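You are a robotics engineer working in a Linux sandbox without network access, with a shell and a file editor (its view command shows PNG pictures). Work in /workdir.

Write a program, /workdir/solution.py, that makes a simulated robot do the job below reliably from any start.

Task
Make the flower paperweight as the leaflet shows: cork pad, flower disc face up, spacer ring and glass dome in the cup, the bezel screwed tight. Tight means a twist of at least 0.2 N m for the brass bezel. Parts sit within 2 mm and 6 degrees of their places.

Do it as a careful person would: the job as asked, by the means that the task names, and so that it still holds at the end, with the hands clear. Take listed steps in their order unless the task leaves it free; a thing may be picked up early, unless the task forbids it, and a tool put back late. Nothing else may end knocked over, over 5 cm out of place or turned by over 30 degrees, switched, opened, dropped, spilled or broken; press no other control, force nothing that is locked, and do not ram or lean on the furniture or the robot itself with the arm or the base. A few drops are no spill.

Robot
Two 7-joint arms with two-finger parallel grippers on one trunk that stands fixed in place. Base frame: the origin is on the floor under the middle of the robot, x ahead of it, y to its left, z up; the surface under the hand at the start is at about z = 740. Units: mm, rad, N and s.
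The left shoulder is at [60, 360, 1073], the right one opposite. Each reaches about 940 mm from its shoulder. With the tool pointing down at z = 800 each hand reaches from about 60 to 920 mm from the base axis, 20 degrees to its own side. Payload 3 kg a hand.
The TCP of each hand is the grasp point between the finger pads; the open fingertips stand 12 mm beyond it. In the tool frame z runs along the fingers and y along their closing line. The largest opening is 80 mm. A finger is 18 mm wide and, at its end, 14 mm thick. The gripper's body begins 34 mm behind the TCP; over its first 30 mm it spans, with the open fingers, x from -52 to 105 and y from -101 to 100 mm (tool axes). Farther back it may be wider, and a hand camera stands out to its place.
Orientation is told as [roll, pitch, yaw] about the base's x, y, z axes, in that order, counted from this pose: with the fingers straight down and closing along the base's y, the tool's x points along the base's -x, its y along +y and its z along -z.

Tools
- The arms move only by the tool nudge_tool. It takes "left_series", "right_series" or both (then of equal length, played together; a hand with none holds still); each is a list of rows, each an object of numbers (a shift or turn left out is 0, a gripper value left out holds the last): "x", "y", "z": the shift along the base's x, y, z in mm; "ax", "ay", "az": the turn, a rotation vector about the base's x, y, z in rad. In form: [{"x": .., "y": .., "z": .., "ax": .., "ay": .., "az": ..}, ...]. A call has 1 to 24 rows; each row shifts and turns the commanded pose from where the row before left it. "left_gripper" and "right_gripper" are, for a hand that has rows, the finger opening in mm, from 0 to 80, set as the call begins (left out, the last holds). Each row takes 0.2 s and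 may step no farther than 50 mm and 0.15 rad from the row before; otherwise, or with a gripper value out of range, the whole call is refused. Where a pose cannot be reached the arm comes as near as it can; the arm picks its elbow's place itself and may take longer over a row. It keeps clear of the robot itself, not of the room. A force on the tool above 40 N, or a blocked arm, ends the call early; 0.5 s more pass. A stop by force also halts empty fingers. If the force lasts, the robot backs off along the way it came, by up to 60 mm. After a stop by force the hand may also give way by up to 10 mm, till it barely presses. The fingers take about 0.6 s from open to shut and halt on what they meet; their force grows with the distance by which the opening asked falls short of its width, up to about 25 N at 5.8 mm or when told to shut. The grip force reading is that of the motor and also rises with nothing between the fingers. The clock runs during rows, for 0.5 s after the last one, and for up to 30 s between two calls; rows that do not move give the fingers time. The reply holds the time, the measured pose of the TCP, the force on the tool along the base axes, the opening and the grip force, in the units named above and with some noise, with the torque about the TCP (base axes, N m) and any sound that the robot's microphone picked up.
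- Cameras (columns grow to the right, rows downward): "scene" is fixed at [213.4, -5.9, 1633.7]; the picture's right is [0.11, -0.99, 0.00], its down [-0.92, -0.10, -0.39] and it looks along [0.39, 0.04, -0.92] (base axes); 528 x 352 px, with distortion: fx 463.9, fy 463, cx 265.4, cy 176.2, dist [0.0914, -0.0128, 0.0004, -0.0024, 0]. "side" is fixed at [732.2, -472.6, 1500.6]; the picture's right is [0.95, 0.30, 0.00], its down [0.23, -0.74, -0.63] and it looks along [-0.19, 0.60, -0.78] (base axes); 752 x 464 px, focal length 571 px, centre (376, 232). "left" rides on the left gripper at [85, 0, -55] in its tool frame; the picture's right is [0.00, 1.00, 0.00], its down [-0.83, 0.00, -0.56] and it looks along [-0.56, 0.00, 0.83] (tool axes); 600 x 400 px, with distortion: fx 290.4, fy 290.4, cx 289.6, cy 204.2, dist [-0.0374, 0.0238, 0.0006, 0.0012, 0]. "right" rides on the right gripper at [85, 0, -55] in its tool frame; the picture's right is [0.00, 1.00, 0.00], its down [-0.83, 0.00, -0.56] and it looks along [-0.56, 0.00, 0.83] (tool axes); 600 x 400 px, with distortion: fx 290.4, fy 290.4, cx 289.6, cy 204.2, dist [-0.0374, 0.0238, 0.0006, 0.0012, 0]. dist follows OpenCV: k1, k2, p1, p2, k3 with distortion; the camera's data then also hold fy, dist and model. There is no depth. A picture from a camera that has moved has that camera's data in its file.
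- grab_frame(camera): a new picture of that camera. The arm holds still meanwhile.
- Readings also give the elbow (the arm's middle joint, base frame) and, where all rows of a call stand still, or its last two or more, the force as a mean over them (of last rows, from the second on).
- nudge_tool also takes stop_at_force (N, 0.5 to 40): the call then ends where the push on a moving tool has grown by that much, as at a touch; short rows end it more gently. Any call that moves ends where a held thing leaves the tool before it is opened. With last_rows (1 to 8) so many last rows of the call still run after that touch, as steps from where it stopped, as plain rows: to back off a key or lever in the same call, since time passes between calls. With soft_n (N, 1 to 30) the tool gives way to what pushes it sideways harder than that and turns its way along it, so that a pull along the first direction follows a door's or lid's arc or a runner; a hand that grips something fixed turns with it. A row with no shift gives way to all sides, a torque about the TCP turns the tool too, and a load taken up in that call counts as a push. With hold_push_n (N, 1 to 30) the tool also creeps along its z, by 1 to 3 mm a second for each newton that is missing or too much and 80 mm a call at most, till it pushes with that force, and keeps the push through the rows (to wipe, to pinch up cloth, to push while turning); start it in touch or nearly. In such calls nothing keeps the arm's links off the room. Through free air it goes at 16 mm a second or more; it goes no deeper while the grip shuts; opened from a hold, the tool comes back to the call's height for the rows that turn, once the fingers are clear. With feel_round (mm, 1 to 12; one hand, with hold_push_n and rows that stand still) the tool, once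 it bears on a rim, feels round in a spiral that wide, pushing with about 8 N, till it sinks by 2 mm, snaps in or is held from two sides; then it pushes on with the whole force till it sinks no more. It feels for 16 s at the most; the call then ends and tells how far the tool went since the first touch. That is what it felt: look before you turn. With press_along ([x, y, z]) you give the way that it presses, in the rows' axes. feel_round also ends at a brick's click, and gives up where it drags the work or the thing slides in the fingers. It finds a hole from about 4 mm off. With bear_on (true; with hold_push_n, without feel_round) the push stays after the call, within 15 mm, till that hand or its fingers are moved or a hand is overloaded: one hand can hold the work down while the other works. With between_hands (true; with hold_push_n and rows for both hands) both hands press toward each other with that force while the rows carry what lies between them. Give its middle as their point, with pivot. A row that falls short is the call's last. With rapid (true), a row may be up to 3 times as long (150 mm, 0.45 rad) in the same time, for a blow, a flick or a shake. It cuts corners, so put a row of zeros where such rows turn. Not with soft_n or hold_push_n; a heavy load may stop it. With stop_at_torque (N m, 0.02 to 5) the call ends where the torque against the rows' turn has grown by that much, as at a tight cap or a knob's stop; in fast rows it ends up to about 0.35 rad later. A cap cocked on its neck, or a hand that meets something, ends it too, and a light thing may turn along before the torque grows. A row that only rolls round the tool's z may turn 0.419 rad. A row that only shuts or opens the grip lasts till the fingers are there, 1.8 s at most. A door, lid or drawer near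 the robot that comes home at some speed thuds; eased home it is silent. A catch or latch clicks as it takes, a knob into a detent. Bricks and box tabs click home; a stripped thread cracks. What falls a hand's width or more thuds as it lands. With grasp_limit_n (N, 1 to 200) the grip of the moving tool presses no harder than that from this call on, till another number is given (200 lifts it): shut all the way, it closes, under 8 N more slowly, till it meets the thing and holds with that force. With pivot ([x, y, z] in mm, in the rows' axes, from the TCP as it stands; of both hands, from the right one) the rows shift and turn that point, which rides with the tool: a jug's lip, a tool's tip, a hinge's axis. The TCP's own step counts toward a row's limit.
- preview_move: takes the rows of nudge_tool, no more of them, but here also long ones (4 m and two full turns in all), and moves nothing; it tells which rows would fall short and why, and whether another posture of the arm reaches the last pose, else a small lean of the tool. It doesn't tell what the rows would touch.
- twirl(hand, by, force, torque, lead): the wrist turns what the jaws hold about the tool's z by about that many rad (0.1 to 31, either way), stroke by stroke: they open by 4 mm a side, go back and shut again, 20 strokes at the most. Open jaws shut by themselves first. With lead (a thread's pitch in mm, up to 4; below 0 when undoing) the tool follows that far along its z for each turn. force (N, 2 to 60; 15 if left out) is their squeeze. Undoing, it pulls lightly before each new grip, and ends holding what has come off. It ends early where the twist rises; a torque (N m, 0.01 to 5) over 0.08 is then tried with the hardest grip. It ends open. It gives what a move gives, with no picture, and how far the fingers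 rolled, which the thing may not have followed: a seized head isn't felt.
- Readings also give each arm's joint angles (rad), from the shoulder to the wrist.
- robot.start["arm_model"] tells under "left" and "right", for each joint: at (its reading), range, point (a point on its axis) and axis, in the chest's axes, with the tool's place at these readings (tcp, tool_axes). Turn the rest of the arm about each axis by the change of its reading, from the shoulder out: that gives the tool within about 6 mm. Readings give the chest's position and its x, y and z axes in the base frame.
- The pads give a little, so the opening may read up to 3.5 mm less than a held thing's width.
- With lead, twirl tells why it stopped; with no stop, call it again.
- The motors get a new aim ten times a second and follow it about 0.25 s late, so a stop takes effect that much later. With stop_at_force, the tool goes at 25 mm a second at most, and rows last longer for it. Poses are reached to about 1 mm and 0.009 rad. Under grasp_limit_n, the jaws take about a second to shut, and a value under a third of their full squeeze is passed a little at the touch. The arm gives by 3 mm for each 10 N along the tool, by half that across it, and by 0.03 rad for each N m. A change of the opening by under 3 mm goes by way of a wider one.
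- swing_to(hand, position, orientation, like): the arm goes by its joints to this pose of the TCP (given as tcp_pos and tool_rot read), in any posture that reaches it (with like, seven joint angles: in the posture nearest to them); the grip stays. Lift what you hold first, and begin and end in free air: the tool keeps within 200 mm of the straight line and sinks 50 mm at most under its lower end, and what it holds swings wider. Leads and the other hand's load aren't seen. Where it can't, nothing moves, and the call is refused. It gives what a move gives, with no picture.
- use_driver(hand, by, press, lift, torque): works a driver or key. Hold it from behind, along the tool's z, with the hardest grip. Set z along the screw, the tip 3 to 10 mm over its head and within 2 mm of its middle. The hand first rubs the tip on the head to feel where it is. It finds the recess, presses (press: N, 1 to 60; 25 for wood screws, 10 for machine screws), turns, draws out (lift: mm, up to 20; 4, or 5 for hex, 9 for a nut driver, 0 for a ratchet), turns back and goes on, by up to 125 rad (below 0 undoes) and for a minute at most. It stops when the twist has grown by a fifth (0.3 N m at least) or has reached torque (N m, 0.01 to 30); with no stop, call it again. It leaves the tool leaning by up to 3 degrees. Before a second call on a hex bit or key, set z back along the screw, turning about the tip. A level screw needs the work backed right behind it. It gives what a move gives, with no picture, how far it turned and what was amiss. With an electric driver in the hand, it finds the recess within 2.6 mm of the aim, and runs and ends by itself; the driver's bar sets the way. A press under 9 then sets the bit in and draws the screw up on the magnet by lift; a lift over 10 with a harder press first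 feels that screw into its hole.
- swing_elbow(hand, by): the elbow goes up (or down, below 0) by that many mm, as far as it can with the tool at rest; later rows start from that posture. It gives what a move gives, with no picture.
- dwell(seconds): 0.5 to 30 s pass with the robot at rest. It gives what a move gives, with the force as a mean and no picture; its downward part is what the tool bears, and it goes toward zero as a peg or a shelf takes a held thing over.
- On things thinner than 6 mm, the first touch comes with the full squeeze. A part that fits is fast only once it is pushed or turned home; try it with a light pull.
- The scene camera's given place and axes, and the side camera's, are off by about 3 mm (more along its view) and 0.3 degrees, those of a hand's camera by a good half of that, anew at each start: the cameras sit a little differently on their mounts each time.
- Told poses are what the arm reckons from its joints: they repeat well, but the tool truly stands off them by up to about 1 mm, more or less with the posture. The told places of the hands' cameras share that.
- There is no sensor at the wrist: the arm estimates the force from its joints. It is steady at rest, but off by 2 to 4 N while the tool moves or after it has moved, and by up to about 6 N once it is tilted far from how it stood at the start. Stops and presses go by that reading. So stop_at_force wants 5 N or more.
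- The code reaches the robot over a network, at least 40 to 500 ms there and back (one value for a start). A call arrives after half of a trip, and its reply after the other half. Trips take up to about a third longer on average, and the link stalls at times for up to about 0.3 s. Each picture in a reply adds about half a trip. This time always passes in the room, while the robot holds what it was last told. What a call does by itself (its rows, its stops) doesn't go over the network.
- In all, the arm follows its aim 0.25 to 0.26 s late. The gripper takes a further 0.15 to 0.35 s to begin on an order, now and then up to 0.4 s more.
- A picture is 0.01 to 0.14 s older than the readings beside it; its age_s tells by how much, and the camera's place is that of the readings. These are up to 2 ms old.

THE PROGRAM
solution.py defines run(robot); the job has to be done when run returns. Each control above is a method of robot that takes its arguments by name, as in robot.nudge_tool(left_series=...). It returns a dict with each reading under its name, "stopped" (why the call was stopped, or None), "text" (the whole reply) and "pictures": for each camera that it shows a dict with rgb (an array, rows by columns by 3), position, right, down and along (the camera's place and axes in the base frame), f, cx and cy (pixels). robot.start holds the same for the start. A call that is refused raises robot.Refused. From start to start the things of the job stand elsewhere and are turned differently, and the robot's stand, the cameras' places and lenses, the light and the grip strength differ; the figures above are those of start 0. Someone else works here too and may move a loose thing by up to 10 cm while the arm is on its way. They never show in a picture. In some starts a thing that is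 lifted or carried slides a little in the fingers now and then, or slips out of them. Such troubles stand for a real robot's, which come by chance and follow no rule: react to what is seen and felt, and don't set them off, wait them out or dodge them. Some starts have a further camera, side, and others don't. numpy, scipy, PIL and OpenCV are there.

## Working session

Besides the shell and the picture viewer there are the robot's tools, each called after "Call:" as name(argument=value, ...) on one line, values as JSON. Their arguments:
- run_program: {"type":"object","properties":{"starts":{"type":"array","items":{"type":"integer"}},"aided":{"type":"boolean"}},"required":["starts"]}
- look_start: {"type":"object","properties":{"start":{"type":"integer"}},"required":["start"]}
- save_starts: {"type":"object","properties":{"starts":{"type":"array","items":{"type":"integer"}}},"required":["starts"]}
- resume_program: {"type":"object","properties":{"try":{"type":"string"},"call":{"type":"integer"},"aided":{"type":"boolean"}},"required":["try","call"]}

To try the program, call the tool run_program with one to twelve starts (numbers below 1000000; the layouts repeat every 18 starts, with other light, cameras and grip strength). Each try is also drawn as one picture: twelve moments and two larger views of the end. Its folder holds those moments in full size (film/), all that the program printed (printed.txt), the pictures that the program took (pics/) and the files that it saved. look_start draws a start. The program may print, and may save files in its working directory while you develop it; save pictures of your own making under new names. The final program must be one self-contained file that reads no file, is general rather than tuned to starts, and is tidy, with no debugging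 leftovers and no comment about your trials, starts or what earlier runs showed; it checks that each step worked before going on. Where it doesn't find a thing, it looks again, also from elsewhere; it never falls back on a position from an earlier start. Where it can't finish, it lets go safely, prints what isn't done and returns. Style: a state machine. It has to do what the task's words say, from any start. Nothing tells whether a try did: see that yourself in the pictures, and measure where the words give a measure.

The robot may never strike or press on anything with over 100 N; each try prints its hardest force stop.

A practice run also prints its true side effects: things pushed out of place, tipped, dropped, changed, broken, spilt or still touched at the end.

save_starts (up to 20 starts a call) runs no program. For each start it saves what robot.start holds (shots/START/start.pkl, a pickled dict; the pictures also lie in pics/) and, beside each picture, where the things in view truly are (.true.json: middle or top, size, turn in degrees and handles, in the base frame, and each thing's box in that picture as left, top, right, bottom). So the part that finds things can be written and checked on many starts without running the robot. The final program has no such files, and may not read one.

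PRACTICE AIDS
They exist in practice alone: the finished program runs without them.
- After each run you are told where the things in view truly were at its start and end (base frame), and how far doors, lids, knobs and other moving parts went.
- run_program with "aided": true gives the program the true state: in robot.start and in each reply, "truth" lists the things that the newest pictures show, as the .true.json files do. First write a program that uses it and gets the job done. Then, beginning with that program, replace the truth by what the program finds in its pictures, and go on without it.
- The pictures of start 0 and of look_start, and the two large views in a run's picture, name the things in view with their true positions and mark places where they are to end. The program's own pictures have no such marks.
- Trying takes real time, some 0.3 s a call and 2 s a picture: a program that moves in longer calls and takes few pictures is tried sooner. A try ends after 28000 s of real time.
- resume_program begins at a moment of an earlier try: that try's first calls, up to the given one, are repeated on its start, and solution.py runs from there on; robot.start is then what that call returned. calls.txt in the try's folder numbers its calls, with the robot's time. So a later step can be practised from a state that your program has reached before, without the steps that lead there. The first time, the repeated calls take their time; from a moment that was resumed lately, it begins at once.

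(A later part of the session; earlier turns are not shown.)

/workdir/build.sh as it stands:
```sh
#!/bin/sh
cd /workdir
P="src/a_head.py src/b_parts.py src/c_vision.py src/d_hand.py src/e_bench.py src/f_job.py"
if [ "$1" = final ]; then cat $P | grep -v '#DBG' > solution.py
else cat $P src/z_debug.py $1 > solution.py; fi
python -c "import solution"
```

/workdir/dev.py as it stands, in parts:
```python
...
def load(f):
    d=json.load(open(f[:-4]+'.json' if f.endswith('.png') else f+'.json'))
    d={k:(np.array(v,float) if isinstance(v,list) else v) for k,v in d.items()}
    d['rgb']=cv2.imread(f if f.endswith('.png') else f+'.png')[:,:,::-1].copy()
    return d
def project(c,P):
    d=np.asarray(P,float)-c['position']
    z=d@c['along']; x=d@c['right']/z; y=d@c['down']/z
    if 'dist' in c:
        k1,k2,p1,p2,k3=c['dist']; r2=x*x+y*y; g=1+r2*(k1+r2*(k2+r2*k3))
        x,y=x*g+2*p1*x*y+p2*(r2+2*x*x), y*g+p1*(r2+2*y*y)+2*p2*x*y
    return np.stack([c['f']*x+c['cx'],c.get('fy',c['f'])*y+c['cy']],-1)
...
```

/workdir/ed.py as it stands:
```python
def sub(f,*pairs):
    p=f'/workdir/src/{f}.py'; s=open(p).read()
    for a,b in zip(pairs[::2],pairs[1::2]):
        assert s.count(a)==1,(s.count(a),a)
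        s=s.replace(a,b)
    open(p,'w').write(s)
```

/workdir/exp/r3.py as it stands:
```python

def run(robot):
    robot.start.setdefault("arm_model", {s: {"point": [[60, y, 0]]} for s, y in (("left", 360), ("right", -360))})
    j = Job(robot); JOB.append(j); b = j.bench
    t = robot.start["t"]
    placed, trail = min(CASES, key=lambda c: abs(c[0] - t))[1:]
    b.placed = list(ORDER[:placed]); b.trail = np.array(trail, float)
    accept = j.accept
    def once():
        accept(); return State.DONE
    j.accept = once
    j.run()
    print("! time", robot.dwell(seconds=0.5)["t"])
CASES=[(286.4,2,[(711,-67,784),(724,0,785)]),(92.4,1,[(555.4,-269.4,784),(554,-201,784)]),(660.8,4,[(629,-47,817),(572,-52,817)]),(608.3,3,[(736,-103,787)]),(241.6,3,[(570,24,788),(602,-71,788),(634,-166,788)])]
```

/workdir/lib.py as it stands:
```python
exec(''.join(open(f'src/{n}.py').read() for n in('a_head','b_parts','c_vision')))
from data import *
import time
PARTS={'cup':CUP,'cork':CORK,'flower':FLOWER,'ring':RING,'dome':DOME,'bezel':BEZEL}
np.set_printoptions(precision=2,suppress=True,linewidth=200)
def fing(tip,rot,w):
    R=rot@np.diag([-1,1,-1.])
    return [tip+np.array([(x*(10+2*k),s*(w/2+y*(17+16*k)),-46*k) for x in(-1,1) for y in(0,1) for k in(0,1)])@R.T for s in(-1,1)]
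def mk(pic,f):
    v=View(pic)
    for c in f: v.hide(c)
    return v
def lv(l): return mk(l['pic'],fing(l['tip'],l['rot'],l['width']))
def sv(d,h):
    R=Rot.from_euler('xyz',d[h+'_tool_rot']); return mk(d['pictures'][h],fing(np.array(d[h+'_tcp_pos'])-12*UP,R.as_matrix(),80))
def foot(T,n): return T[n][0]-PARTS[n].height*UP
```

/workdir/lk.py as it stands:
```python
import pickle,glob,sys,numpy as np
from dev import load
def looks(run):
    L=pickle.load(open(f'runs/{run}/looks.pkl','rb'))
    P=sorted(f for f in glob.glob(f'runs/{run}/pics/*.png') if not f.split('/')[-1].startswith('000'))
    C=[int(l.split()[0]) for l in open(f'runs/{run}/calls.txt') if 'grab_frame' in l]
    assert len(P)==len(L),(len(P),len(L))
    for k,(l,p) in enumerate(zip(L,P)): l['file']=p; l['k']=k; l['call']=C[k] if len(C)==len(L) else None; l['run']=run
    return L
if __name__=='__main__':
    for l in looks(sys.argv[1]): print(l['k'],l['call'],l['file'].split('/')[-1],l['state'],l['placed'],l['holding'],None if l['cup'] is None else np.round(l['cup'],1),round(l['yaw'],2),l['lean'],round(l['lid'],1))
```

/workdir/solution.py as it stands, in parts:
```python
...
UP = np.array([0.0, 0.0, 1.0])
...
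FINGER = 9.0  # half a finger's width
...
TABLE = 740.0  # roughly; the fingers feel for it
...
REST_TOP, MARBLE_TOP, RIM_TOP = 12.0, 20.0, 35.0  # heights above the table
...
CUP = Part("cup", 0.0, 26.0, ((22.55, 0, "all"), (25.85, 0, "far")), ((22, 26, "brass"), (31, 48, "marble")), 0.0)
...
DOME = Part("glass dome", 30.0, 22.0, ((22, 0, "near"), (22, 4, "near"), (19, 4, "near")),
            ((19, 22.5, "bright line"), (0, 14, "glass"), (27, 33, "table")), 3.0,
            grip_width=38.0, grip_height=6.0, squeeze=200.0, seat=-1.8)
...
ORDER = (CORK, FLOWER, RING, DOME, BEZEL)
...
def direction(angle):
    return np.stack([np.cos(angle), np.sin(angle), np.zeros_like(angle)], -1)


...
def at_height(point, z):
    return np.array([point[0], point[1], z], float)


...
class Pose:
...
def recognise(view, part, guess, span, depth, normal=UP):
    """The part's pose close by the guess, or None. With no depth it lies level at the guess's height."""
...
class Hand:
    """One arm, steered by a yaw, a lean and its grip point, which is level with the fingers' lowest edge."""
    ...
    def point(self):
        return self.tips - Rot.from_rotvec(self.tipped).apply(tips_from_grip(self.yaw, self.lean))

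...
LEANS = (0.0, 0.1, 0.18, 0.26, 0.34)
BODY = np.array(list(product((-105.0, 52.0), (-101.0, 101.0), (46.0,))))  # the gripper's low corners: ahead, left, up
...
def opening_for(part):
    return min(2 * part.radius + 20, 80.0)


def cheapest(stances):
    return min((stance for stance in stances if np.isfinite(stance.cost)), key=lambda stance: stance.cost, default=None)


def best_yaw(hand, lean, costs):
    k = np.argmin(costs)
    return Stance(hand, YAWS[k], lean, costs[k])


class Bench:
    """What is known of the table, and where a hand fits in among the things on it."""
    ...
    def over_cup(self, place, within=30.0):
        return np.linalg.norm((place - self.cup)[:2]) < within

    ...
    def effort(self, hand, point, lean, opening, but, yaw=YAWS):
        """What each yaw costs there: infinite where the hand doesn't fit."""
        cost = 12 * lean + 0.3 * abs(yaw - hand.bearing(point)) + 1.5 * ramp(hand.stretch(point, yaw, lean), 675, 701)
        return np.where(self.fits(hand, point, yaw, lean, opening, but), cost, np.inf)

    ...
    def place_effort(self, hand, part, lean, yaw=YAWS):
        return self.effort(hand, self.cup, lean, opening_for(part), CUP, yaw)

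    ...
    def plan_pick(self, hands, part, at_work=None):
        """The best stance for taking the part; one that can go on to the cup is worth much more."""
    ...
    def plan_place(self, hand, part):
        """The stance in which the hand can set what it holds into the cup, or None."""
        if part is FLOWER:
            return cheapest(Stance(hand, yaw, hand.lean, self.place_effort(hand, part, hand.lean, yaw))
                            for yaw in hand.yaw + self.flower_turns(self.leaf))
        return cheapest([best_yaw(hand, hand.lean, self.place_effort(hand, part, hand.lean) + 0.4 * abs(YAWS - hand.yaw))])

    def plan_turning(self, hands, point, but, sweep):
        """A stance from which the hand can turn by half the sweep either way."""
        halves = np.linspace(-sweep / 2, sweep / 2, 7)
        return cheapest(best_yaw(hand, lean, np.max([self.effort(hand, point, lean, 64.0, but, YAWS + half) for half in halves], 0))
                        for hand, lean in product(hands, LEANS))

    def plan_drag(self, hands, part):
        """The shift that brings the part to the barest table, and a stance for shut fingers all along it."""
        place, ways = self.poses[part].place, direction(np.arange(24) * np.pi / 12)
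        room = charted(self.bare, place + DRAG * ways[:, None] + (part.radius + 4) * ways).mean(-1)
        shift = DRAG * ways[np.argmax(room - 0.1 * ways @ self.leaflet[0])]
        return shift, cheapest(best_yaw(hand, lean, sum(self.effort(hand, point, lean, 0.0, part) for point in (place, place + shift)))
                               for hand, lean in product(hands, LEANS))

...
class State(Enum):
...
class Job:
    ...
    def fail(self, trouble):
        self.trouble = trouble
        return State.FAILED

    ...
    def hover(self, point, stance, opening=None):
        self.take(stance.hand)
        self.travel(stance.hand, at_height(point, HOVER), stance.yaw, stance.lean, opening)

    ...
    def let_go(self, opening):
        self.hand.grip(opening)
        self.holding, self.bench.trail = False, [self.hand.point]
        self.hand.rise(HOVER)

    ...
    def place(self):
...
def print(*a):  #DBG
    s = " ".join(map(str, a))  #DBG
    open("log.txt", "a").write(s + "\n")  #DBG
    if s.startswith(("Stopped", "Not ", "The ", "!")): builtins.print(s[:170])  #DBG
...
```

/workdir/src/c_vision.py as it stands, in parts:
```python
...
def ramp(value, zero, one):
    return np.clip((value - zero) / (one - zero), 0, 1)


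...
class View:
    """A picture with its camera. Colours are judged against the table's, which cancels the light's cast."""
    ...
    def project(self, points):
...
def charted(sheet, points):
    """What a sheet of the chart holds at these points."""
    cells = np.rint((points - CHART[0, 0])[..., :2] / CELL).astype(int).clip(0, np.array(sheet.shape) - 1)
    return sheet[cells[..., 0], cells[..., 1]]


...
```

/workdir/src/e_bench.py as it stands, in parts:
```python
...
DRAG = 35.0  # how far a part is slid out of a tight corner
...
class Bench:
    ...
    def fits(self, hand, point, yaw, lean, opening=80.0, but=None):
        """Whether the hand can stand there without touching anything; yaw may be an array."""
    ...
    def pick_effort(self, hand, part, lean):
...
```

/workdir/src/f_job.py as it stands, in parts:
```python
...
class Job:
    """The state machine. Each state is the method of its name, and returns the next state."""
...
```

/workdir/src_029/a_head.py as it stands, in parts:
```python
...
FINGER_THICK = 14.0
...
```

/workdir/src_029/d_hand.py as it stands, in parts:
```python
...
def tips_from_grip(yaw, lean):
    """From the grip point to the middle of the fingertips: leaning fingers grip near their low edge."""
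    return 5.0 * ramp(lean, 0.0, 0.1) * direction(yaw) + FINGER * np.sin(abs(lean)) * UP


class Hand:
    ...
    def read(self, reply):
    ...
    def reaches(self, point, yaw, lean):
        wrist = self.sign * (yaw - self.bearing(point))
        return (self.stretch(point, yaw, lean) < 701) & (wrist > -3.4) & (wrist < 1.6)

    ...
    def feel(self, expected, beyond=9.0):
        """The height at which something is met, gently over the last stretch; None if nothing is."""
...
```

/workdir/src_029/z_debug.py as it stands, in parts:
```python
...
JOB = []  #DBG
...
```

View /tmp/a.png

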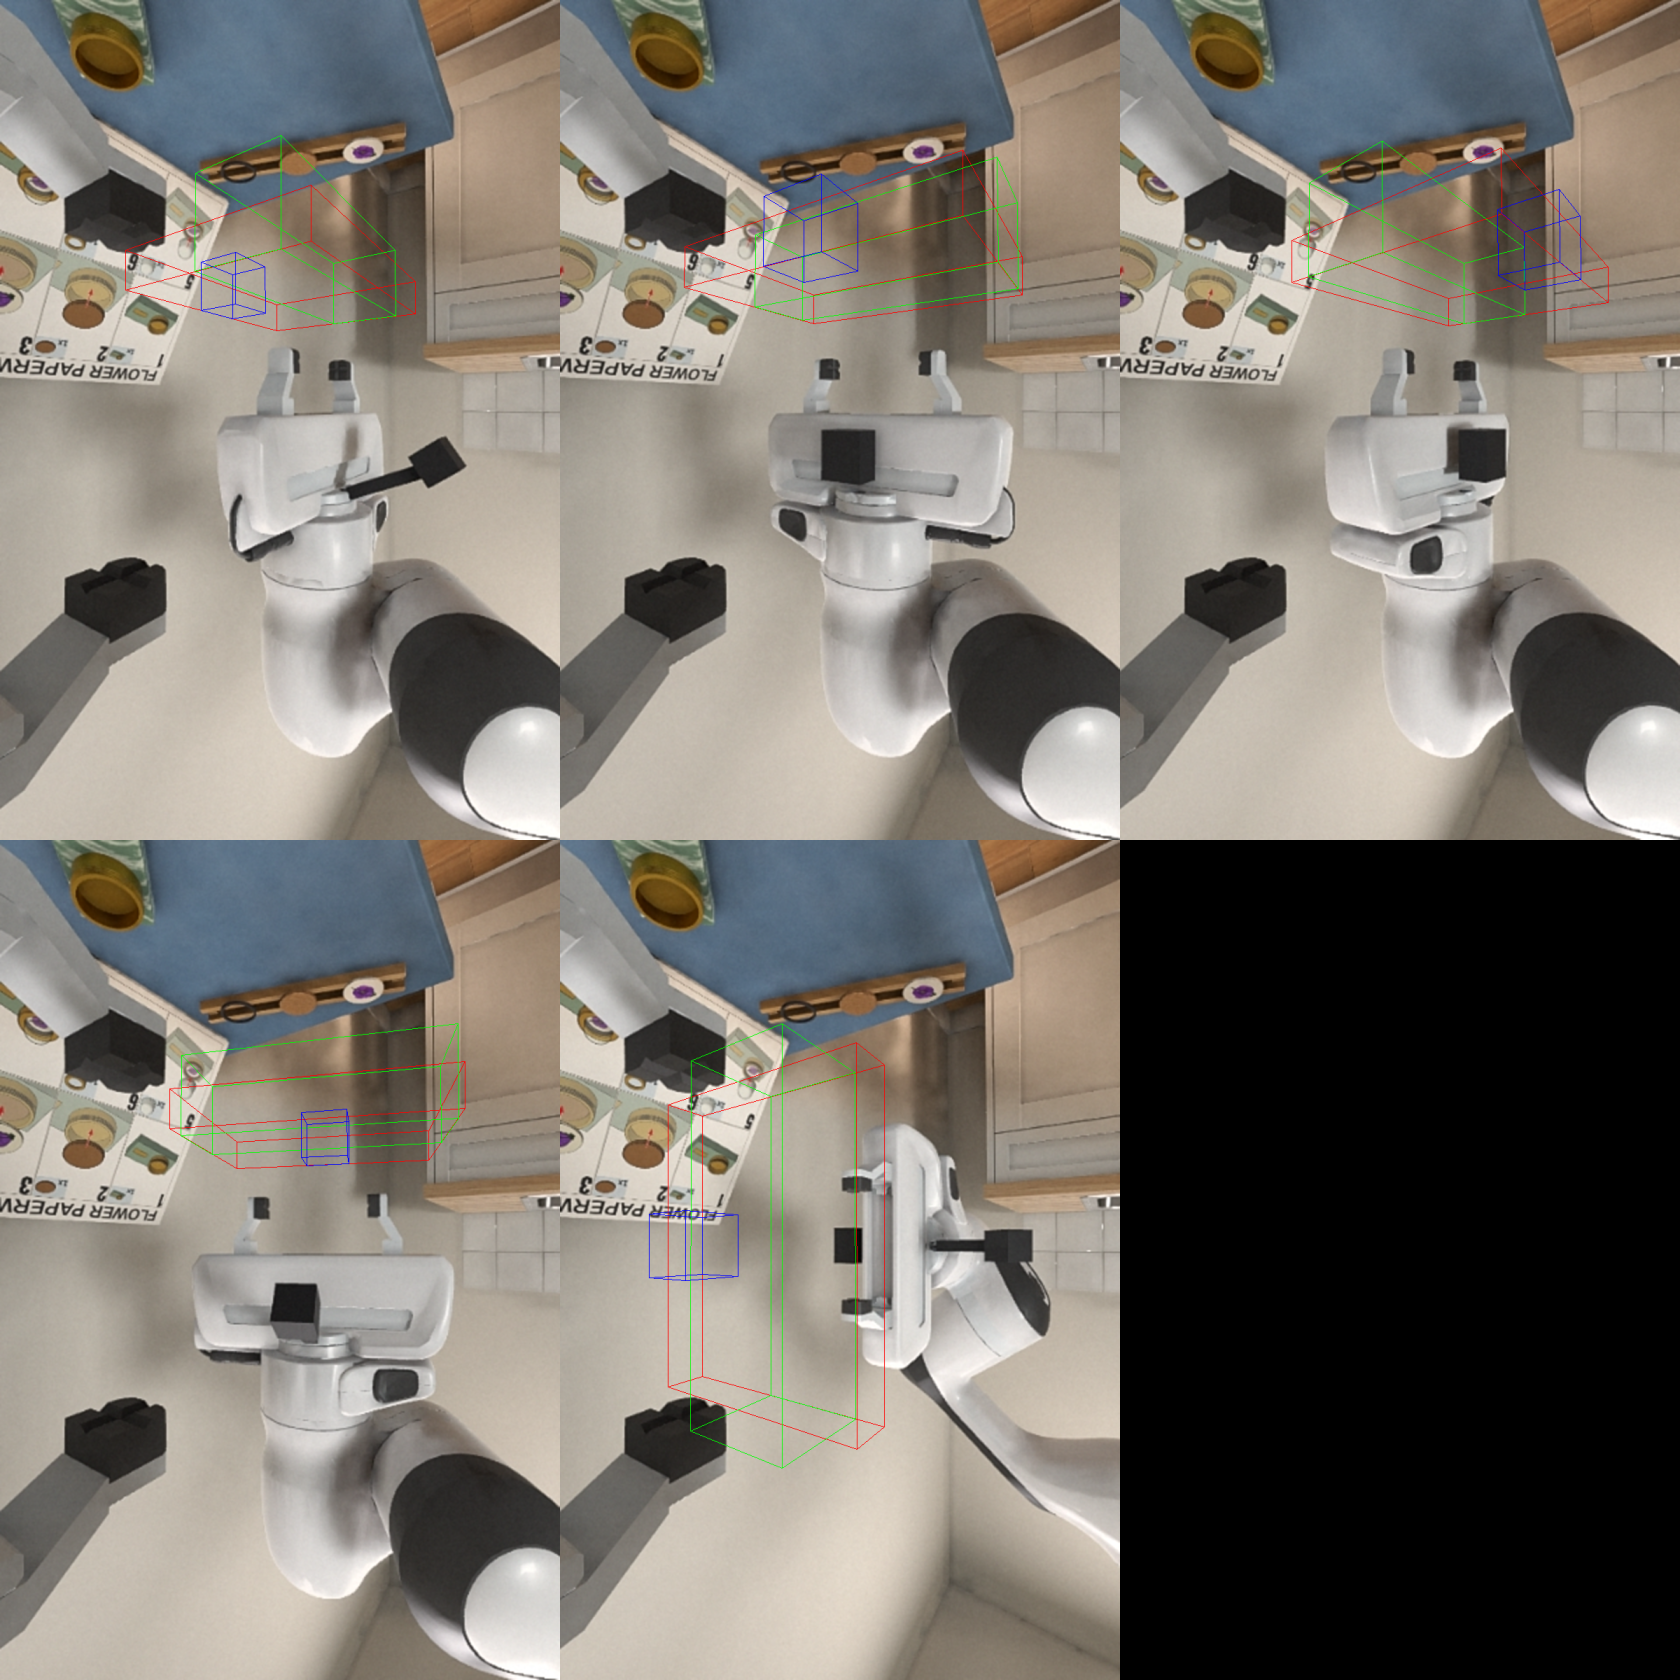

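```bash
cd /workdir; cat > t24.py <<'E'
from t13 import *
import pickle
L=looks('036_start0'); P=pickle.load(open('runs/036_start0/L.pkl','rb')); ims=[]
def box(im,v,tips,R,xs,ys,zs,col):
    pts=np.array(list(product(xs,ys,zs)),float); uv=v.project(tips+pts@R.T)*3+1
    for a in range(8):
        for bit in(1,2,4):
            if not a&bit: cv2.line(im,tuple(uv[a].astype(int).tolist()),tuple(uv[a|bit].astype(int).tolist()),col,1)
for l,(tips,R) in zip(L,P):
    v=View(load(l['file'])); im=cv2.resize(cv2.imread(l['file']),None,fx=3,fy=3,interpolation=cv2.INTER_CUBIC)
    box(im,v,tips,R,(-26,26),(-101,101),(46,110),(0,200,0))
    box(im,v,tips,R,(-105,-65),(-18,18),(58,98),(255,0,0))
    box(im,v,tips,R,(26,52),(-18,18),(58,98),(0,0,255))
    ims.append(np.rot90(im,-1)[560:1300,330:1050].copy())
cv2.imwrite('/tmp/a.png',np.vstack([np.hstack([ims[0],ims[1]]),np.hstack([ims[2],ims[4]])]))
E
python t24.py
```

```text
(no output)
```

View /tmp/a.png

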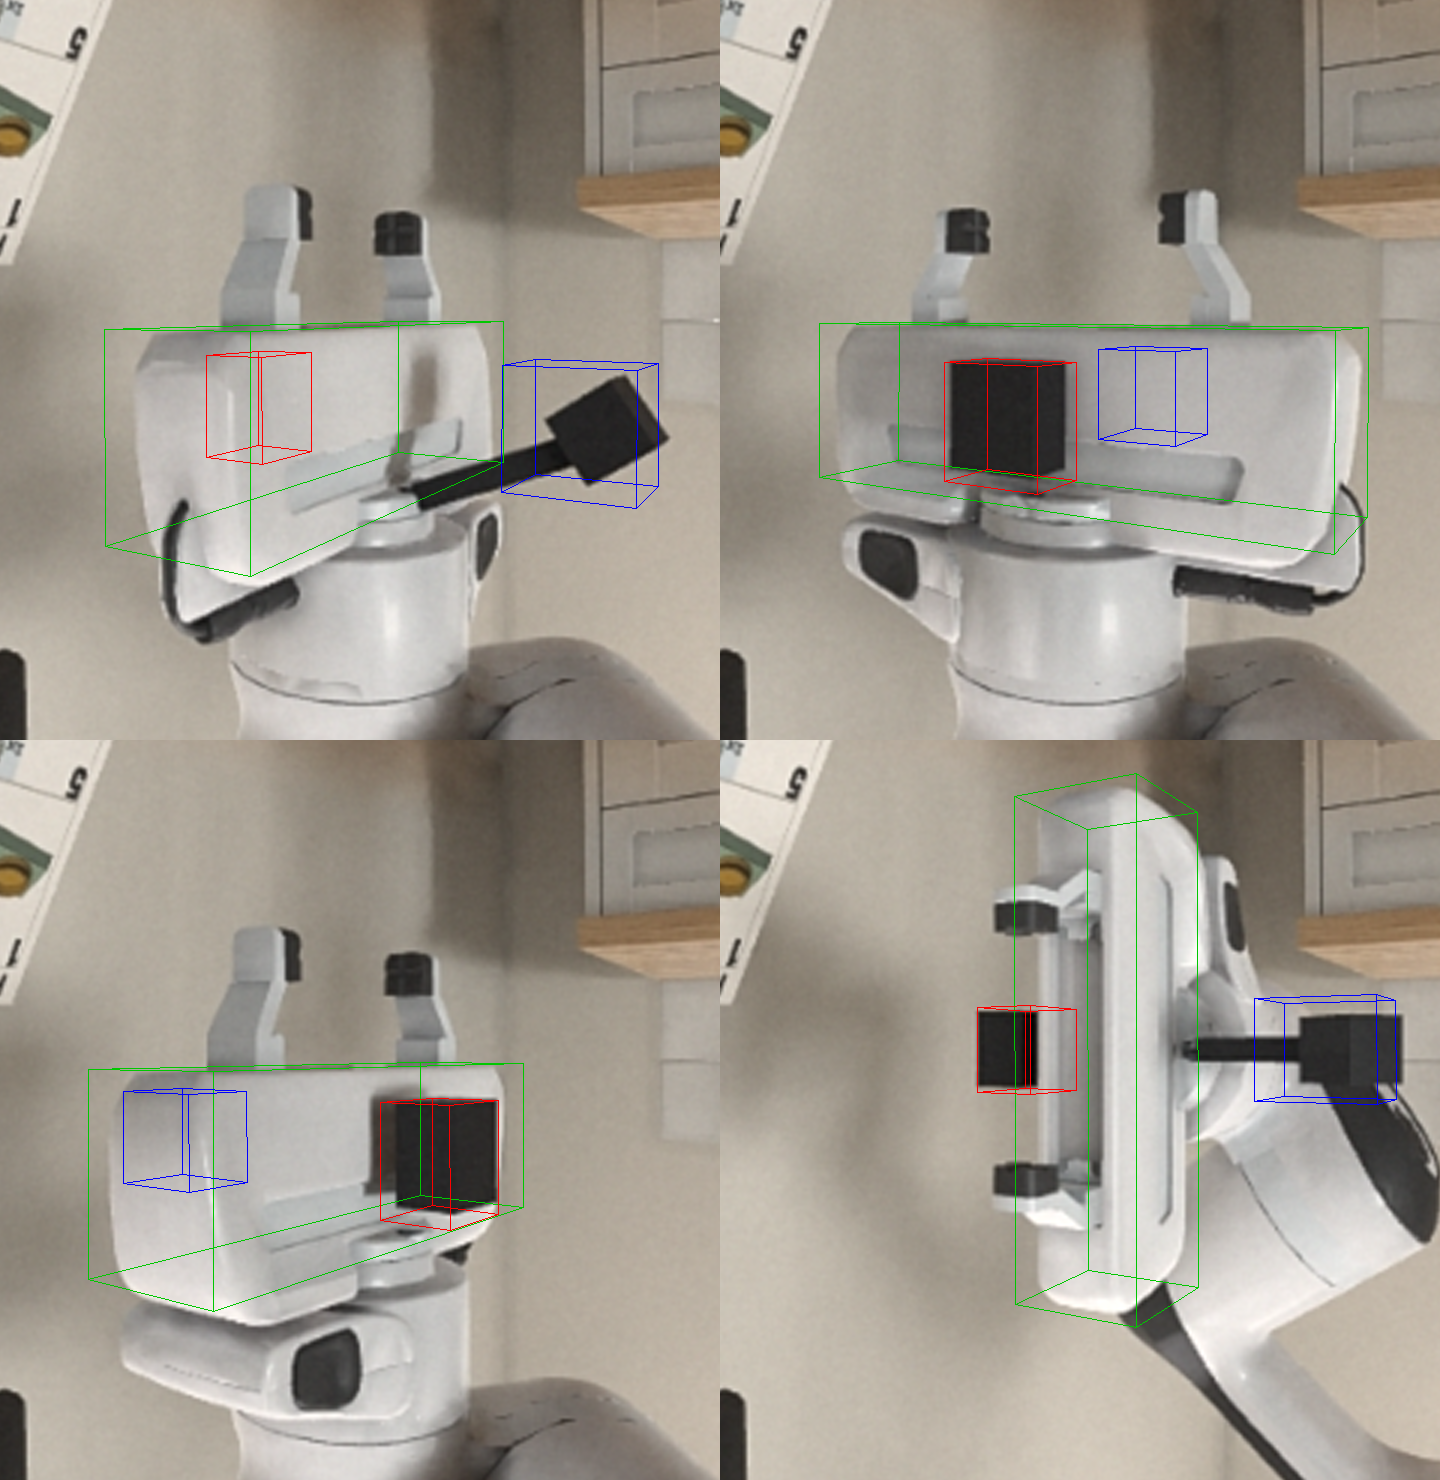

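```bash
cd /workdir; cp -r src src_035; python - <<'E'
from ed import sub
sub('e_bench',
'''BODY = np.array(list(product((-105.0, 52.0), (-101.0, 101.0), (46.0,))))  # the gripper's low corners: ahead, left, up
''','''BODY = (  # the underside of the housing, the cameras and the wrist: back, front, half the width, height over the fingertips
    (-28.0, 28.0, 101.0, 46.0),
    (-108.0, 52.0, 20.0, 56.0),
    (-60.0, 60.0, 90.0, 200.0),
)
''',
'''        corners = tips[..., None, :] + np.vstack([BODY, list(product((-FINGER, FINGER), (-span, span), (0,)))]) @ axes
''','''        sheets = (*BODY, (-FINGER, FINGER, span, 0.0))
        corners = tips[..., None, :] + [(x, y, up) for back, front, half, up in sheets for x in (back, front) for y in (-half, half)] @ axes
''',
'''            under_body = (x > BODY[:, 0].min() - radius) & (x < BODY[:, 0].max() + radius) & (abs(y) < BODY[:, 1].max() + radius)
''','''            for back, front, half, up in BODY:
                fits &= (x < back - radius) | (x > front + radius) | (abs(y) > half + radius) | (z + radius * np.sin(abs(lean)) < up - 4)
''',
'''            fits &= ~(under_body & (z + radius * np.sin(lean) > BODY[0, 2] - 4)) & ~(by_fingers & (top[2] > point[2] + 2))
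''','''            fits &= ~by_fingers | (top[2] < point[2] + 2)
''',
'''            point = at_height(point + 6 * direction(pose.downhill), max(point[2], TABLE + MARBLE_TOP))
''','''            point = at_height(point + 6 * direction(pose.downhill), max(point[2], self.cup[2] if self.over_cup(point) else TABLE + MARBLE_TOP))
''',
'''def plan_spot(self, hands, hand, part):''','''def plan_spot(self, hands, hand, part, lean):''',
'''        taker = cheapest(best_yaw(other, lean, self.place_effort(other, part, lean)) for other, lean in product(hands, LEANS))
''','''        taker = self.plan_turning(hands, self.cup, CUP, 0.0)
''',
'''best_yaw(hand, hand.lean, self.effort(hand, spot, hand.lean, opening_for(part), part) + 0.4''','''best_yaw(hand, lean, self.effort(hand, spot, lean, opening_for(part), part) + 0.4''',
'''LEAFLET_SLOPE''' + ''' = 0.55''','''TIPPED_BACK = -1.0  # the farthest lean at which a part can still be set down
LEAFLET_SLOPE = 0.55''')
sub('c_vision',
'''normals=(UP,), free=3, step=0.5):''','''normals=(UP,), free=3):''',
'''np.arange(-span, span + 0.01, step)''','''np.arange(-span, span + 0.01, 0.5 if span < 12 else 1.0)''',
''', 12), free=5, step=1.0)''',''', 12), free=5)''')
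sub('f_job',
'''    SET_ASIDE = auto()
''','''    STAND_UP = auto()
    SET_ASIDE = auto()
''',
'''bench.cup[2] + 1.0 if bench.over_cup(pose.place) else''','''bench.cup[2] + 1.0 if bench.over_cup(pose.place, 16.0) else''',
'''                if pose and self.bench.over_cup(pose.place) and not (pose.leans and pose.place[2] > self.bench.cup[2]):
''','''                if pose and self.bench.over_cup(pose.place, 8.0 if pose.leans else 30.0):
''',
'''        if felt is None:
            return State.SET_ASIDE
        return State.TURN_OVER''','''        if felt is None:
            return State.STAND_UP if part is DOME and pose.tilt > 1.0 else State.SET_ASIDE
        return State.TURN_OVER''',
'''    def set_aside(self):
''','''    def stand_up(self):
        """Set down a dome that lay on its side with the hand tipped far back, so that it ends on its foot or its top."""
        return self.set_aside(TIPPED_BACK)

    def set_aside(self, lean=None):
''',
'''bench.plan_spot(self.hands, hand, part)''','''bench.plan_spot(self.hands, hand, part, hand.lean if lean is None else lean)''',
'''lying = recognise(view, part, bench.cup, 16.0, 3.0)''','''lying = recognise(view, part, bench.cup, 24.0, 3.0)''',
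'''            self.let_go(80.0)
        return State.CHECK
''','''            self.let_go(80.0)
        return State.SURVEY
''',
'''        bench, part, hand = self.bench, self.part, self.hand
        stance = bench.plan_place(hand, part)
        if stance is None:
            return self.fail("no hand reaches the cup")
        self.hover(bench.poses.pop(part).place, stance, opening=80.0)
''','''        bench, part, hand = self.bench, self.part, self.hand
        stance = bench.plan_turning([hand], bench.cup, CUP, 0.0)
        if stance is None:
            return self.fail("no hand reaches the cup")
        self.hover(bench.poses.pop(part).place, stance, opening=80.0)
''')
E
./build.sh; cat > t25.py <<'E'
import solution as S, pickle, numpy as np, time
S.print=lambda *a: None
class Rb: start=pickle.load(open('shots/12/start.pkl','rb'))
H=[S.Hand(Rb,'left'),S.Hand(Rb,'right')]; N={p.name:p for p in S.ORDER}
for n,placed,d,poses,rails in pickle.load(open('benches.pkl','rb')):
    b=S.Bench(); b.__dict__.update(d); b.placed=list(S.ORDER[:placed]); b.poses={N[k]:S.Pose(*v) for k,v in poses.items()}; b.rails={N[k]:v for k,v in rails.items()}
    part=S.ORDER[placed]; t=time.time()
    st=b.plan_pick(H,part,H[1]); sh,sd=b.plan_drag(H,part)
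    f=lambda st: st and (st.hand.side,round(st.yaw,2),st.lean,round(st.cost,1))
    print(n,f(st),'drag',np.round(sh),f(sd),round(time.time()-t,1))
    for h in H:
        sp,st=b.plan_spot(H,h,S.DOME,-1.0); print('    ',sp,f(st))
E
python t25.py
```

```text
1 None drag [-34.   9.   0.] None 0.1
     [680. -30. 740.] ('left', np.float64(-3.32), -1.0, np.float64(-9.8))
     [ 730. -230.  740.] ('right', np.float64(3.58), -1.0, np.float64(-9.6))
11 ('right', np.float64(0.39), 0.18, np.float64(5.3)) drag [-30.  17.   0.] None 0.1
     [660. -40. 740.] ('left', np.float64(-2.79), -1.0, np.float64(-10.2))
     [ 660. -230.  740.] ('right', np.float64(-0.83), -1.0, np.float64(-11.4))
13 ('right', np.float64(0.22), 0.0, np.float64(0.1)) drag [-35.   0.   0.] ('right', np.float64(0.22), 0.0, np.float64(0.2)) 0.1
     [670.  90. 740.] ('left', np.float64(-2.53), -1.0, np.float64(-10.4))
     [ 580. -160.  740.] ('right', np.float64(-0.92), -1.0, np.float64(-11.2))
4 None drag [-17.  30.   0.] None 0.1
     [690.  60. 740.] ('left', np.float64(1.09), -1.0, np.float64(-11.1))
     [720. -80. 740.] ('right', np.float64(2.66), -1.0, np.float64(-10.3))
```

```bash
cd /workdir; for s in 7 8 14 3 17; do echo "== $s"; grep -v -e "settle" -e "   see " -e "   look" runs/035_start$s/log.txt | awk '/! drop/{buf=""} {buf=buf $0 "\n"} END{printf "%s", buf}' | head -34 | cut -c1-110; done
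```

```text
== 7
! drop spacer ring row 5 of 6 at 35
Stopped in PLACE: dropped
RECOVER spacer ring left
   fell at [[588.0, -3.0, 784.0]] 63.3
CHECK spacer ring left
   TRUTH spacer ring [601, 14, 774, 35]
   above seat -inf
SURVEY spacer ring left
   cup [587.  -3. 775.] 0.095 leaflet 804.0
   spacer ring [602.  13. 772.] 0.275
   glass dome [724. -98. 740.] 0.246
   brass bezel [ 694. -224.  740.] 0.739
CHECK spacer ring left
   above seat -inf
SURVEY spacer ring left
   cup [587.  -2. 775.] 0.091 leaflet 802.0
   spacer ring [602.  13. 772.] 0.287
   glass dome [723. -97. 740.] 0.233
   brass bezel [ 694. -224.  740.] 0.741
CHECK spacer ring left
   above seat -inf
SURVEY spacer ring left
   cup [587.  -2. 775.] 0.095 leaflet 802.0
   spacer ring [602.  15. 772.] 0.295
   glass dome [724. -97. 740.] 0.245
   brass bezel [ 694. -224.  740.] 0.748
CHECK spacer ring left
   above seat -inf
SURVEY spacer ring left
   cup [587.  -3. 775.] 0.085 leaflet 802.0
   spacer ring [602.  15. 772.] 0.303
   glass dome [723. -98. 740.] 0.233
   brass bezel [ 694. -224.  740.] 0.728
CHECK spacer ring left
== 8
! drop cork pad row 2 of 4 at 61
Stopped in PLACE: dropped
RECOVER cork pad left
   fell at [[711.0, 130.0, 785.0], [713.0, 192.0, 785.0]] 62.9
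CHECK cork pad left
   TRUTH cork pad [710, 151, 777, 0]
   felt [711.06 131.39 779.48] [1.1 1.7 0.2]
   above seat 11.75
SWEEP_IN cork pad left
CHECK cork pad left
   TRUTH cork pad [715, 149, 776, 40]
   felt [711.76 131.04 774.3 ] [ 0.   1.7 -1.3]
   above seat 6.57
SWEEP_IN cork pad left
CHECK cork pad left
   TRUTH cork pad [725, 166, 757, 46]
   felt [711.68 131.72 774.6 ] [ 0.1  2.1 -0.2]
   above seat 6.87
SWEEP_IN cork pad left
CHECK cork pad left
   TRUTH cork pad [725, 166, 756, 44]
   felt [711.58 131.   774.5 ] [ 0.   2.  -1.2]
   above seat 6.77
SWEEP_IN cork pad left
CHECK cork pad left
   TRUTH cork pad [726, 166, 756, 43]
   felt [711.95 130.65 774.6 ] [ 0.8  3.  -1.4]
   above seat 6.87
SWEEP_IN cork pad left
CHECK cork pad left
   TRUTH cork pad [726, 167, 756, 42]
   felt [711.5 131.1 774.4] [-2.   2.  -0.6]
   above seat 6.67
SWEEP_IN cork pad left
== 14
! drop glass dome row 4 of 5 at 30
Stopped in PLACE: dropped
RECOVER glass dome right
   fell at [[792.0, -129.0, 790.0]] 56.4
CHECK glass dome right
   TRUTH glass dome [784, -139, 790, 0]
   felt [ 792.63 -129.14  805.4 ] [-0.9 -0.5  3.8]
   above seat 1.53
LIFT_OUT glass dome right
Not finished, as no hand reaches the cup: the glass dome is not in place, the brass bezel is not in place, the
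! time 470.5
== 3
! drop glass dome row 6 of 8 at 64
Stopped in PLACE: dropped
RECOVER glass dome right
   fell at [[694.0, 52.0, 792.0], [686.0, -8.0, 790.0]] 58.4
CHECK glass dome right
   TRUTH glass dome [686, -24, 759, 113]
   above seat -inf
SURVEY glass dome right
   TRUTH glass dome [686, -24, 759, 112]
   cup [689.  74. 775.] 0.09 leaflet 858.0
   glass dome [682. -28. 760.] 0.274
   brass bezel [ 643. -100.  740.] 0.756
CHOOSE glass dome right
PICK glass dome right
   again [-2.5  1.9 -2.2] [0.006 0.004 0.008]
   stance 0.65 0.0 0.4 619
   felt [676.11 -32.12 760.1 ] [ 1.3 -1.9  1.2]
   grip 43.2
SET_ASIDE glass dome right
   felt [600.44 -30.68 760.4 ] [3.3 1.5 0.8]
CHOOSE glass dome right
PICK glass dome right
   TRUTH glass dome [604, 6, 759, 113]
   TRUTH glass dome [604, 6, 759, 112]
SURVEY glass dome right
   cup [689.  73. 775.] 0.089 leaflet 858.0
   glass dome [596.   7. 760.] 0.2
   brass bezel [ 644. -100.  740.] 0.759
CHOOSE glass dome right
PICK glass dome right
   stance -0.04 0.0 0.3 567
   grip 43.2
SET_ASIDE glass dome right
   felt [611.1  120.25 758.  ] [ 3.1 -0.2  0.5]
== 17
! drop spacer ring row 6 of 8 at 68
Stopped in PLACE: dropped
RECOVER spacer ring left
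   fell at [[618.0, 0.0, 785.0], [649.0, 62.0, 785.0]] 63.1
CHECK spacer ring left
   TRUTH spacer ring [627, 38, 759, 55]
   above seat -inf
SURVEY spacer ring left
   cup [617.  -1. 775.] 0.096 leaflet 800.0
   spacer ring [630.  36. 754.] 0.056
   glass dome [ 662. -133.  740.] 0.355
   brass bezel [ 555. -124.  740.] 0.467
   cup [617.  -1. 775.] 0.096 leaflet 800.0
   spacer ring [629.  40. 759.] 0.173
   glass dome [ 663. -133.  740.] 0.298
   brass bezel [ 555. -124.  740.] 0.804
CHOOSE spacer ring left
PICK spacer ring left
   stance -1.83 0.0 0.5 572
   grip 60.0
Stopped in PICK: the spacer ring is not in the fingers
RECOVER spacer ring left
   fell at [[628.0, 39.0, 753.0]] 60.0
CHECK spacer ring left
   TRUTH spacer ring [627, 39, 759, 54]
   above seat -inf
SURVEY spacer ring right
   cup [616.  -1. 775.] 0.112 leaflet 800.0
   spacer ring [ 793. -291.  752.] 0.042
   glass dome [ 662. -133.  740.] 0.343
   brass bezel [ 555. -124.  740.] 0.495
   cup [616.  -1. 775.] 0.112 leaflet 800.0
   spacer ring [630.  35. 752.] 0.042
   glass dome [ 662. -133.  740.] 0.315
```

```bash
cd /workdir; cat > t26.py <<'E'
exec(open('t25.py').read().split('    st=b.plan_pick')[0]+'''
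    if n==13: continue
    p=b.poses[part]; print(n,p.place,np.degrees(p.downhill))
    def rng(m): 
        y=np.degrees(S.YAWS); e=np.flatnonzero(np.diff(np.r_[0,m,0].astype(int))); return [(int(y[a]),int(y[c-1])) for a,c in zip(e[::2],e[1::2])]
    for h in H:
      for lean in (0,0.1,0.18,0.26,0.34,0.42):
        r=h.reaches(p.place,S.YAWS,lean)
        if not r.any(): continue
        ob=b.obstacles; b.obstacles=lambda but: []
        l=b.fits(h,p.place,S.YAWS,lean,0.0,part); b.obstacles=ob
        print('  ',h.side,lean,'reach',rng(r),'leaflet',rng(l),'shut',rng(b.fits(h,p.place,S.YAWS,lean,0.0,part)),'pick',rng(np.isfinite(b.pick_effort(h,part,lean))))
''')
E
python t26.py
```

```text
1 [741.0399081  -80.06716868 740.        ] 0.0
   left 0.26 reach [(-75, 10)] leaflet [(-37, 10)] shut [] pick []
   left 0.34 reach [(-87, 20)] leaflet [(-40, 20)] shut [] pick []
   left 0.42 reach [(-92, 27)] leaflet [(-45, 27)] shut [(-45, -45)] pick []
   right 0 reach [(-67, 215)] leaflet [(-27, 27)] shut [] pick []
   right 0.1 reach [(-67, 215)] leaflet [(-29, 29)] shut [] pick []
   right 0.18 reach [(-67, 215)] leaflet [(-32, 32)] shut [] pick []
   right 0.26 reach [(-67, 167)] leaflet [(-37, 37)] shut [] pick []
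   right 0.34 reach [(-67, 147)] leaflet [(-40, 40)] shut [] pick []
   right 0.42 reach [(-67, 137)] leaflet [(-45, 45)] shut [(-45, -45)] pick []
11 [796.81108811 -49.71329263 740.        ] 0.0
   left 0.42 reach [(-45, -12)] leaflet [(-40, -12)] shut [] pick []
   right 0.18 reach [(-25, 70)] leaflet [(-25, 29)] shut [(-5, 17)] pick [(-5, 29)]
   right 0.26 reach [(-37, 82)] leaflet [(-35, 35)] shut [(-2, 5)] pick [(-2, 5)]
   right 0.34 reach [(-42, 90)] leaflet [(-37, 37)] shut [(2, 5)] pick [(2, 5)]
   right 0.42 reach [(-47, 92)] leaflet [(-40, 40)] shut [] pick []
4 [822.          22.         749.56924175] 64.28571428571429
   left 0.34 reach [(-42, -5)] leaflet [(-42, -5)] shut [] pick []
   left 0.42 reach [(-62, 14)] leaflet [(-62, 14)] shut [] pick []
```

```bash
cd /workdir; python - <<'E'
from ed import sub
sub('e_bench',
'span + 0.4 * np.maximum(z, 0)))','span + FINGER_THICK * ramp(z, 14, 34)))',
'cost = 12 * lean + 0.3','cost = 12 * abs(lean) + 0.3',
'''        """The shift that brings the part to the barest table, and a stance for shut fingers all along it."""
        place, ways = self.poses[part].place, direction(np.arange(24) * np.pi / 12)
        room = charted(self.bare, place + DRAG * ways[:, None] + (part.radius + 4) * ways).mean(-1)
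        shift = DRAG * ways[np.argmax(room - 0.1 * ways @ self.leaflet[0])]
        return shift, cheapest(best_yaw(hand, lean, sum(self.effort(hand, point, lean, 0.0, part) for point in (place, place + shift)))
                               for hand, lean in product(hands, LEANS))
''','''        """The ends of a stroke that draws the part to the barest table, and a stance for shut fingers all along it."""
        place, ways = self.poses[part].place, direction(np.arange(24) * np.pi / 12)
        room = charted(self.bare, place + DRAG * ways[:, None] + (part.radius + 4) * ways).mean(-1)
        for way in ways[np.argsort(0.1 * ways @ self.leaflet[0] - room)[:8]]:
            ends = place + np.outer((8.0, 8.0 + DRAG), way)
            if stance := cheapest(best_yaw(hand, lean, sum(self.effort(hand, end, lean, 0.0, part) for end in ends))
                                  for hand, lean in product(hands, LEANS)):
                return ends, stance
        return None, None
''')
sub('f_job',
'''        place = self.bench.poses[self.part].place
        shift, stance = self.bench.plan_drag(self.hands, self.part)
''','''        ends, stance = self.bench.plan_drag(self.hands, self.part)
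''',
'''        self.hover(place - tips_from_grip(stance.yaw, stance.lean), stance, opening=0.0)
''','''        start, end = ends
        self.hover(start - tips_from_grip(stance.yaw, stance.lean), stance, opening=0.0)
''',
'hand.feel(place[2] + self.part.height, beyond','hand.feel(start[2] + self.part.height, beyond',
'hand.aim + shift, step=4.0','hand.aim + end - start, step=4.0')
E
./build.sh; sed -i 's/np.round(sh)/sh is not None and np.round(sh).tolist()/' t25.py; python t25.py | grep drag
for s in 1 11 13 7 8 14 3 15 17; do echo "== $s: $(grep '! drop' runs/035_start$s/log.txt | tail -1)"; done; head -5 runs/035_start1/calls.txt | cut -c1-200
```

```text
1 None drag [[733.0, -78.0, 740.0], [700.0, -69.0, 740.0]] ('right', np.float64(0.39), 0.0, np.float64(0.0)) 0.1
11 ('right', np.float64(0.39), 0.18, np.float64(5.3)) drag [[790.0, -46.0, 740.0], [760.0, -28.0, 740.0]] ('right', np.float64(0.48), 0.18, np.float64(5.0)) 0.1
13 ('right', np.float64(0.22), 0.0, np.float64(0.1)) drag [[703.0, -18.0, 740.0], [668.0, -18.0, 740.0]] ('right', np.float64(0.31), 0.0, np.float64(0.1)) 0.1
4 None drag [[818.0, 29.0, 750.0], [800.0, 59.0, 750.0]] ('left', np.float64(-0.52), 0.34, np.float64(9.2)) 0.1
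== 1: ! drop spacer ring row 2 of 5 at 101
== 11: ! drop spacer ring row 9 of 10 at 34
== 13: ! drop cork pad row 4 of 6 at 67
== 7: ! drop spacer ring row 5 of 6 at 35
== 8: ! drop cork pad row 2 of 4 at 61
== 14: ! drop glass dome row 4 of 5 at 30
== 3: ! drop glass dome row 6 of 8 at 64
== 15: ! drop glass dome row 2 of 4 at 57
== 17: ! drop spacer ring row 6 of 8 at 68
1 1.3 s nudge_tool
2 1.8 s grab_frame
3 3.5 s nudge_tool
4 3.9 s grab_frame
5 5.8 s nudge_tool
```

```bash
cd /workdir; cat > mkres.py <<'E'
# mkres.py run_start:look_index ...  -> exp/r3.py ; resumes just before that look
import sys,numpy as np,re
from lk import looks
from dev import load
cases=[]
for a in sys.argv[1:]:
    run,k=a.split(':'); run=run.replace('_','_start'); k=int(k); L=looks(run); l=L[k]
    calls=[c.split() for c in open(f'runs/{run}/calls.txt')]; g=[c for c in calls if c[3]=='grab_frame'][k]
    mounts={}
    for q in L[:k+1]:
        if q['cal']: mounts[q['side']]=(np.round(q['rot'].T@(q['pos']-load(q['file'])['position']),2).tolist(), None if q['cup'] is None else round(float(q['cup'][2]),2))
    txt=open(f'runs/{run}/log.txt').read().split(f'   look {k} ')[0]; tr=re.findall(r'fell at (\[\[.*\]\])',txt)
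    cases.append((float(g[1]),l['placed'],eval(tr[-1]) if tr else [],mounts)); print(run,'call',g[0],cases[-1])
open('exp/r3.py','w').write('''

def run(robot):
    robot.start.setdefault("arm_model", {s: {"point": [[60, y, 0]]} for s, y in (("left", 360), ("right", -360))})
    j = Job(robot); JOB.append(j); b = j.bench
    t = robot.start["t"]
    placed, trail, mounts = min(CASES, key=lambda c: abs(c[0] - t))[1:]
    b.placed = list(ORDER[:placed]); b.trail = np.array(trail, float)
    for h in j.hands:
        if h.side in mounts: h.mount, h.rim, h.calibrated = np.array(mounts[h.side][0]), mounts[h.side][1], True
    accept = j.accept
    def once():
        accept(); return State.DONE
    j.accept = once
    j.run()
    print("! time", robot.dwell(seconds=0.5)["t"])
CASES=%r
'''%cases)
E
for s in 3 7 14 1 8; do echo "== $s"; awk '/! drop/{buf=""} {buf=buf $0 "\n"} END{printf "%s", buf}' runs/035_start$s/log.txt | grep -m1 "   look"; done
```

```text
== 3
   look 30 right
== 7
   look 26 left
== 14
   look 37 right
== 1
   look 39 right
== 8
   look 9 left
```

```bash
cd /workdir; python mkres.py 035_3:30 035_7:26 035_14:37 035_1:39 035_8:9; ./build.sh exp/r3.py
```

```text
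035_start3 call 167 (316.8, 3, [[694.0, 52.0, 792.0], [686.0, -8.0, 790.0]], {'left': ([2.29, -0.04, -4.14], 775.97), 'right': ([1.67, 1.29, 0.0], 775.74)})
035_start7 call 180 (322.3, 2, [[588.0, -3.0, 784.0]], {'left': ([2.18, 1.47, -2.38], 775.44), 'right': ([0.19, 1.29, -1.98], 775.57)})
035_start14 call 229 (458.9, 3, [[792.0, -129.0, 790.0]], {'right': ([-0.15, -0.72, 3.69], 775.67), 'left': ([-0.61, 0.32, -0.7], 775.73)})
035_start1 call 231 (486.8, 2, [[748.0, -136.0, 785.0], [738.0, -35.0, 785.0]], {'right': ([-0.27, 1.44, 1.31], 775.82), 'left': ([0.03, 1.2, -3.53], 775.39)})
035_start8 call 46 (82.4, 0, [[711.0, 130.0, 785.0], [713.0, 192.0, 785.0]], {'left': ([-0.17, 0.45, -2.5], 775.38)})
```

Call:
resume_program(try="035_start3", call=167)

```text
start 3: the program ran to its end; ended at 563 s after 114 calls; force stops 0; side effects: none; picture: runs/037_start3/film.png
truly, at the start (base frame, mm): marble base middle [673.0, 39.0, 757.0], turned -141.0 degrees; cork pad middle [710.0, 194.0, 754.0], turned -92.0 degrees; flower disc middle [635.0, 197.0, 753.0], turned -92.0 degrees; spacer ring middle [785.0, 192.0, 753.0], turned -92.0 degrees; glass dome middle [665.0, -194.0, 755.0], turned -140.0 degrees; brass bezel middle [643.0, -101.0, 746.0], turned 55.0 degrees; disc rest middle [710.0, 194.0, 746.0], turned -92.0 degrees; letter t block middle [730.0, -270.0, 752.0], turned -93.0 degrees; letter n block middle [660.0, -335.0, 752.0], turned -92.0 degrees; letter h block middle [735.0, -335.0, 752.0], turned -86.0 degrees; fern block middle [806.0, -305.0, 752.0], turned -88.0 degrees; type chase middle [750.0, -480.0, 747.0], turned -90.0 degrees; leaflet middle [948.0, 73.0, 873.0], turned -90.0 degrees
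truly, at the end (base frame, mm): marble base middle [671.0, 55.0, 757.0], turned -134.0 degrees; cork pad middle [688.0, 72.0, 765.0], turned -85.0 degrees; flower disc middle [688.0, 72.0, 769.0], turned -134.0 degrees; spacer ring middle [688.0, 72.0, 772.0], turned -79.0 degrees; glass dome middle [687.0, 73.0, 788.0], turned -169.0 degrees; brass bezel middle [643.0, -101.0, 746.0], turned 55.0 degrees; letter n block middle [660.0, -335.0, 752.0], turned -92.0 degrees; type chase middle [750.0, -480.0, 747.0], turned -90.0 degrees; letter h block middle [735.0, -335.0, 752.0], turned -86.0 degrees; letter t block middle [730.0, -270.0, 752.0], turned -93.0 degrees; disc rest middle [710.0, 194.0, 746.0], turned -92.0 degrees
solution.py:1319: RuntimeWarning: Mean of empty slice.
  if bare_table([view])[seen].mean() < 0.9:
  ret = ret.dtype.type(ret / rcount)
The paperweight is assembled; its bezel is down on its seat and withstands a twist of 0.28 N m.
! time 562.5
```

Call:
resume_program(try="035_start7", call=180)

```text
start 7: the program ran to its end; ended at 435 s after 48 calls; force stops 0; side effects: none; picture: runs/038_start7/film.png
truly, at the start (base frame, mm): marble base middle [607.0, 10.0, 757.0], turned 32.0 degrees; cork pad middle [642.0, 161.0, 754.0], turned -89.0 degrees; flower disc middle [567.0, 160.0, 753.0], turned -89.0 degrees; spacer ring middle [717.0, 162.0, 753.0], turned -89.0 degrees; glass dome middle [723.0, -98.0, 755.0], turned 12.0 degrees; brass bezel middle [694.0, -225.0, 746.0], turned 153.0 degrees; letter t block middle [680.0, -320.0, 752.0], turned -93.0 degrees; letter n block middle [610.0, -385.0, 752.0], turned -92.0 degrees; disc rest middle [642.0, 161.0, 746.0], turned -89.0 degrees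; letter h block middle [685.0, -385.0, 752.0], turned -86.0 degrees; fern block middle [756.0, -355.0, 752.0], turned -88.0 degrees; leaflet middle [894.0, 10.0, 873.0], turned -90.0 degrees; type chase middle [700.0, -530.0, 747.0], turned -90.0 degrees
truly, at the end (base frame, mm): marble base middle [608.0, 9.0, 757.0], turned 33.0 degrees; cork pad middle [588.0, -5.0, 765.0], turned -77.0 degrees; flower disc middle [587.0, -4.0, 769.0], turned 31.0 degrees; spacer ring middle [588.0, -4.0, 772.0], turned -98.0 degrees; glass dome middle [723.0, -98.0, 755.0], turned 12.0 degrees; brass bezel middle [694.0, -225.0, 746.0], turned 153.0 degrees; letter n block middle [610.0, -385.0, 752.0], turned -92.0 degrees; letter h block middle [685.0, -385.0, 752.0], turned -86.0 degrees; letter t block middle [680.0, -320.0, 752.0], turned -93.0 degrees; type chase middle [700.0, -530.0, 747.0], turned -90.0 degrees; fern block middle [756.0, -355.0, 752.0], turned -88.0 degrees; disc rest middle [642.0, 161.0, 746.0], turned -89.0 degrees
The paperweight is assembled; its bezel is down on its seat and withstands a twist of 0.28 N m.
! time 435.2
```

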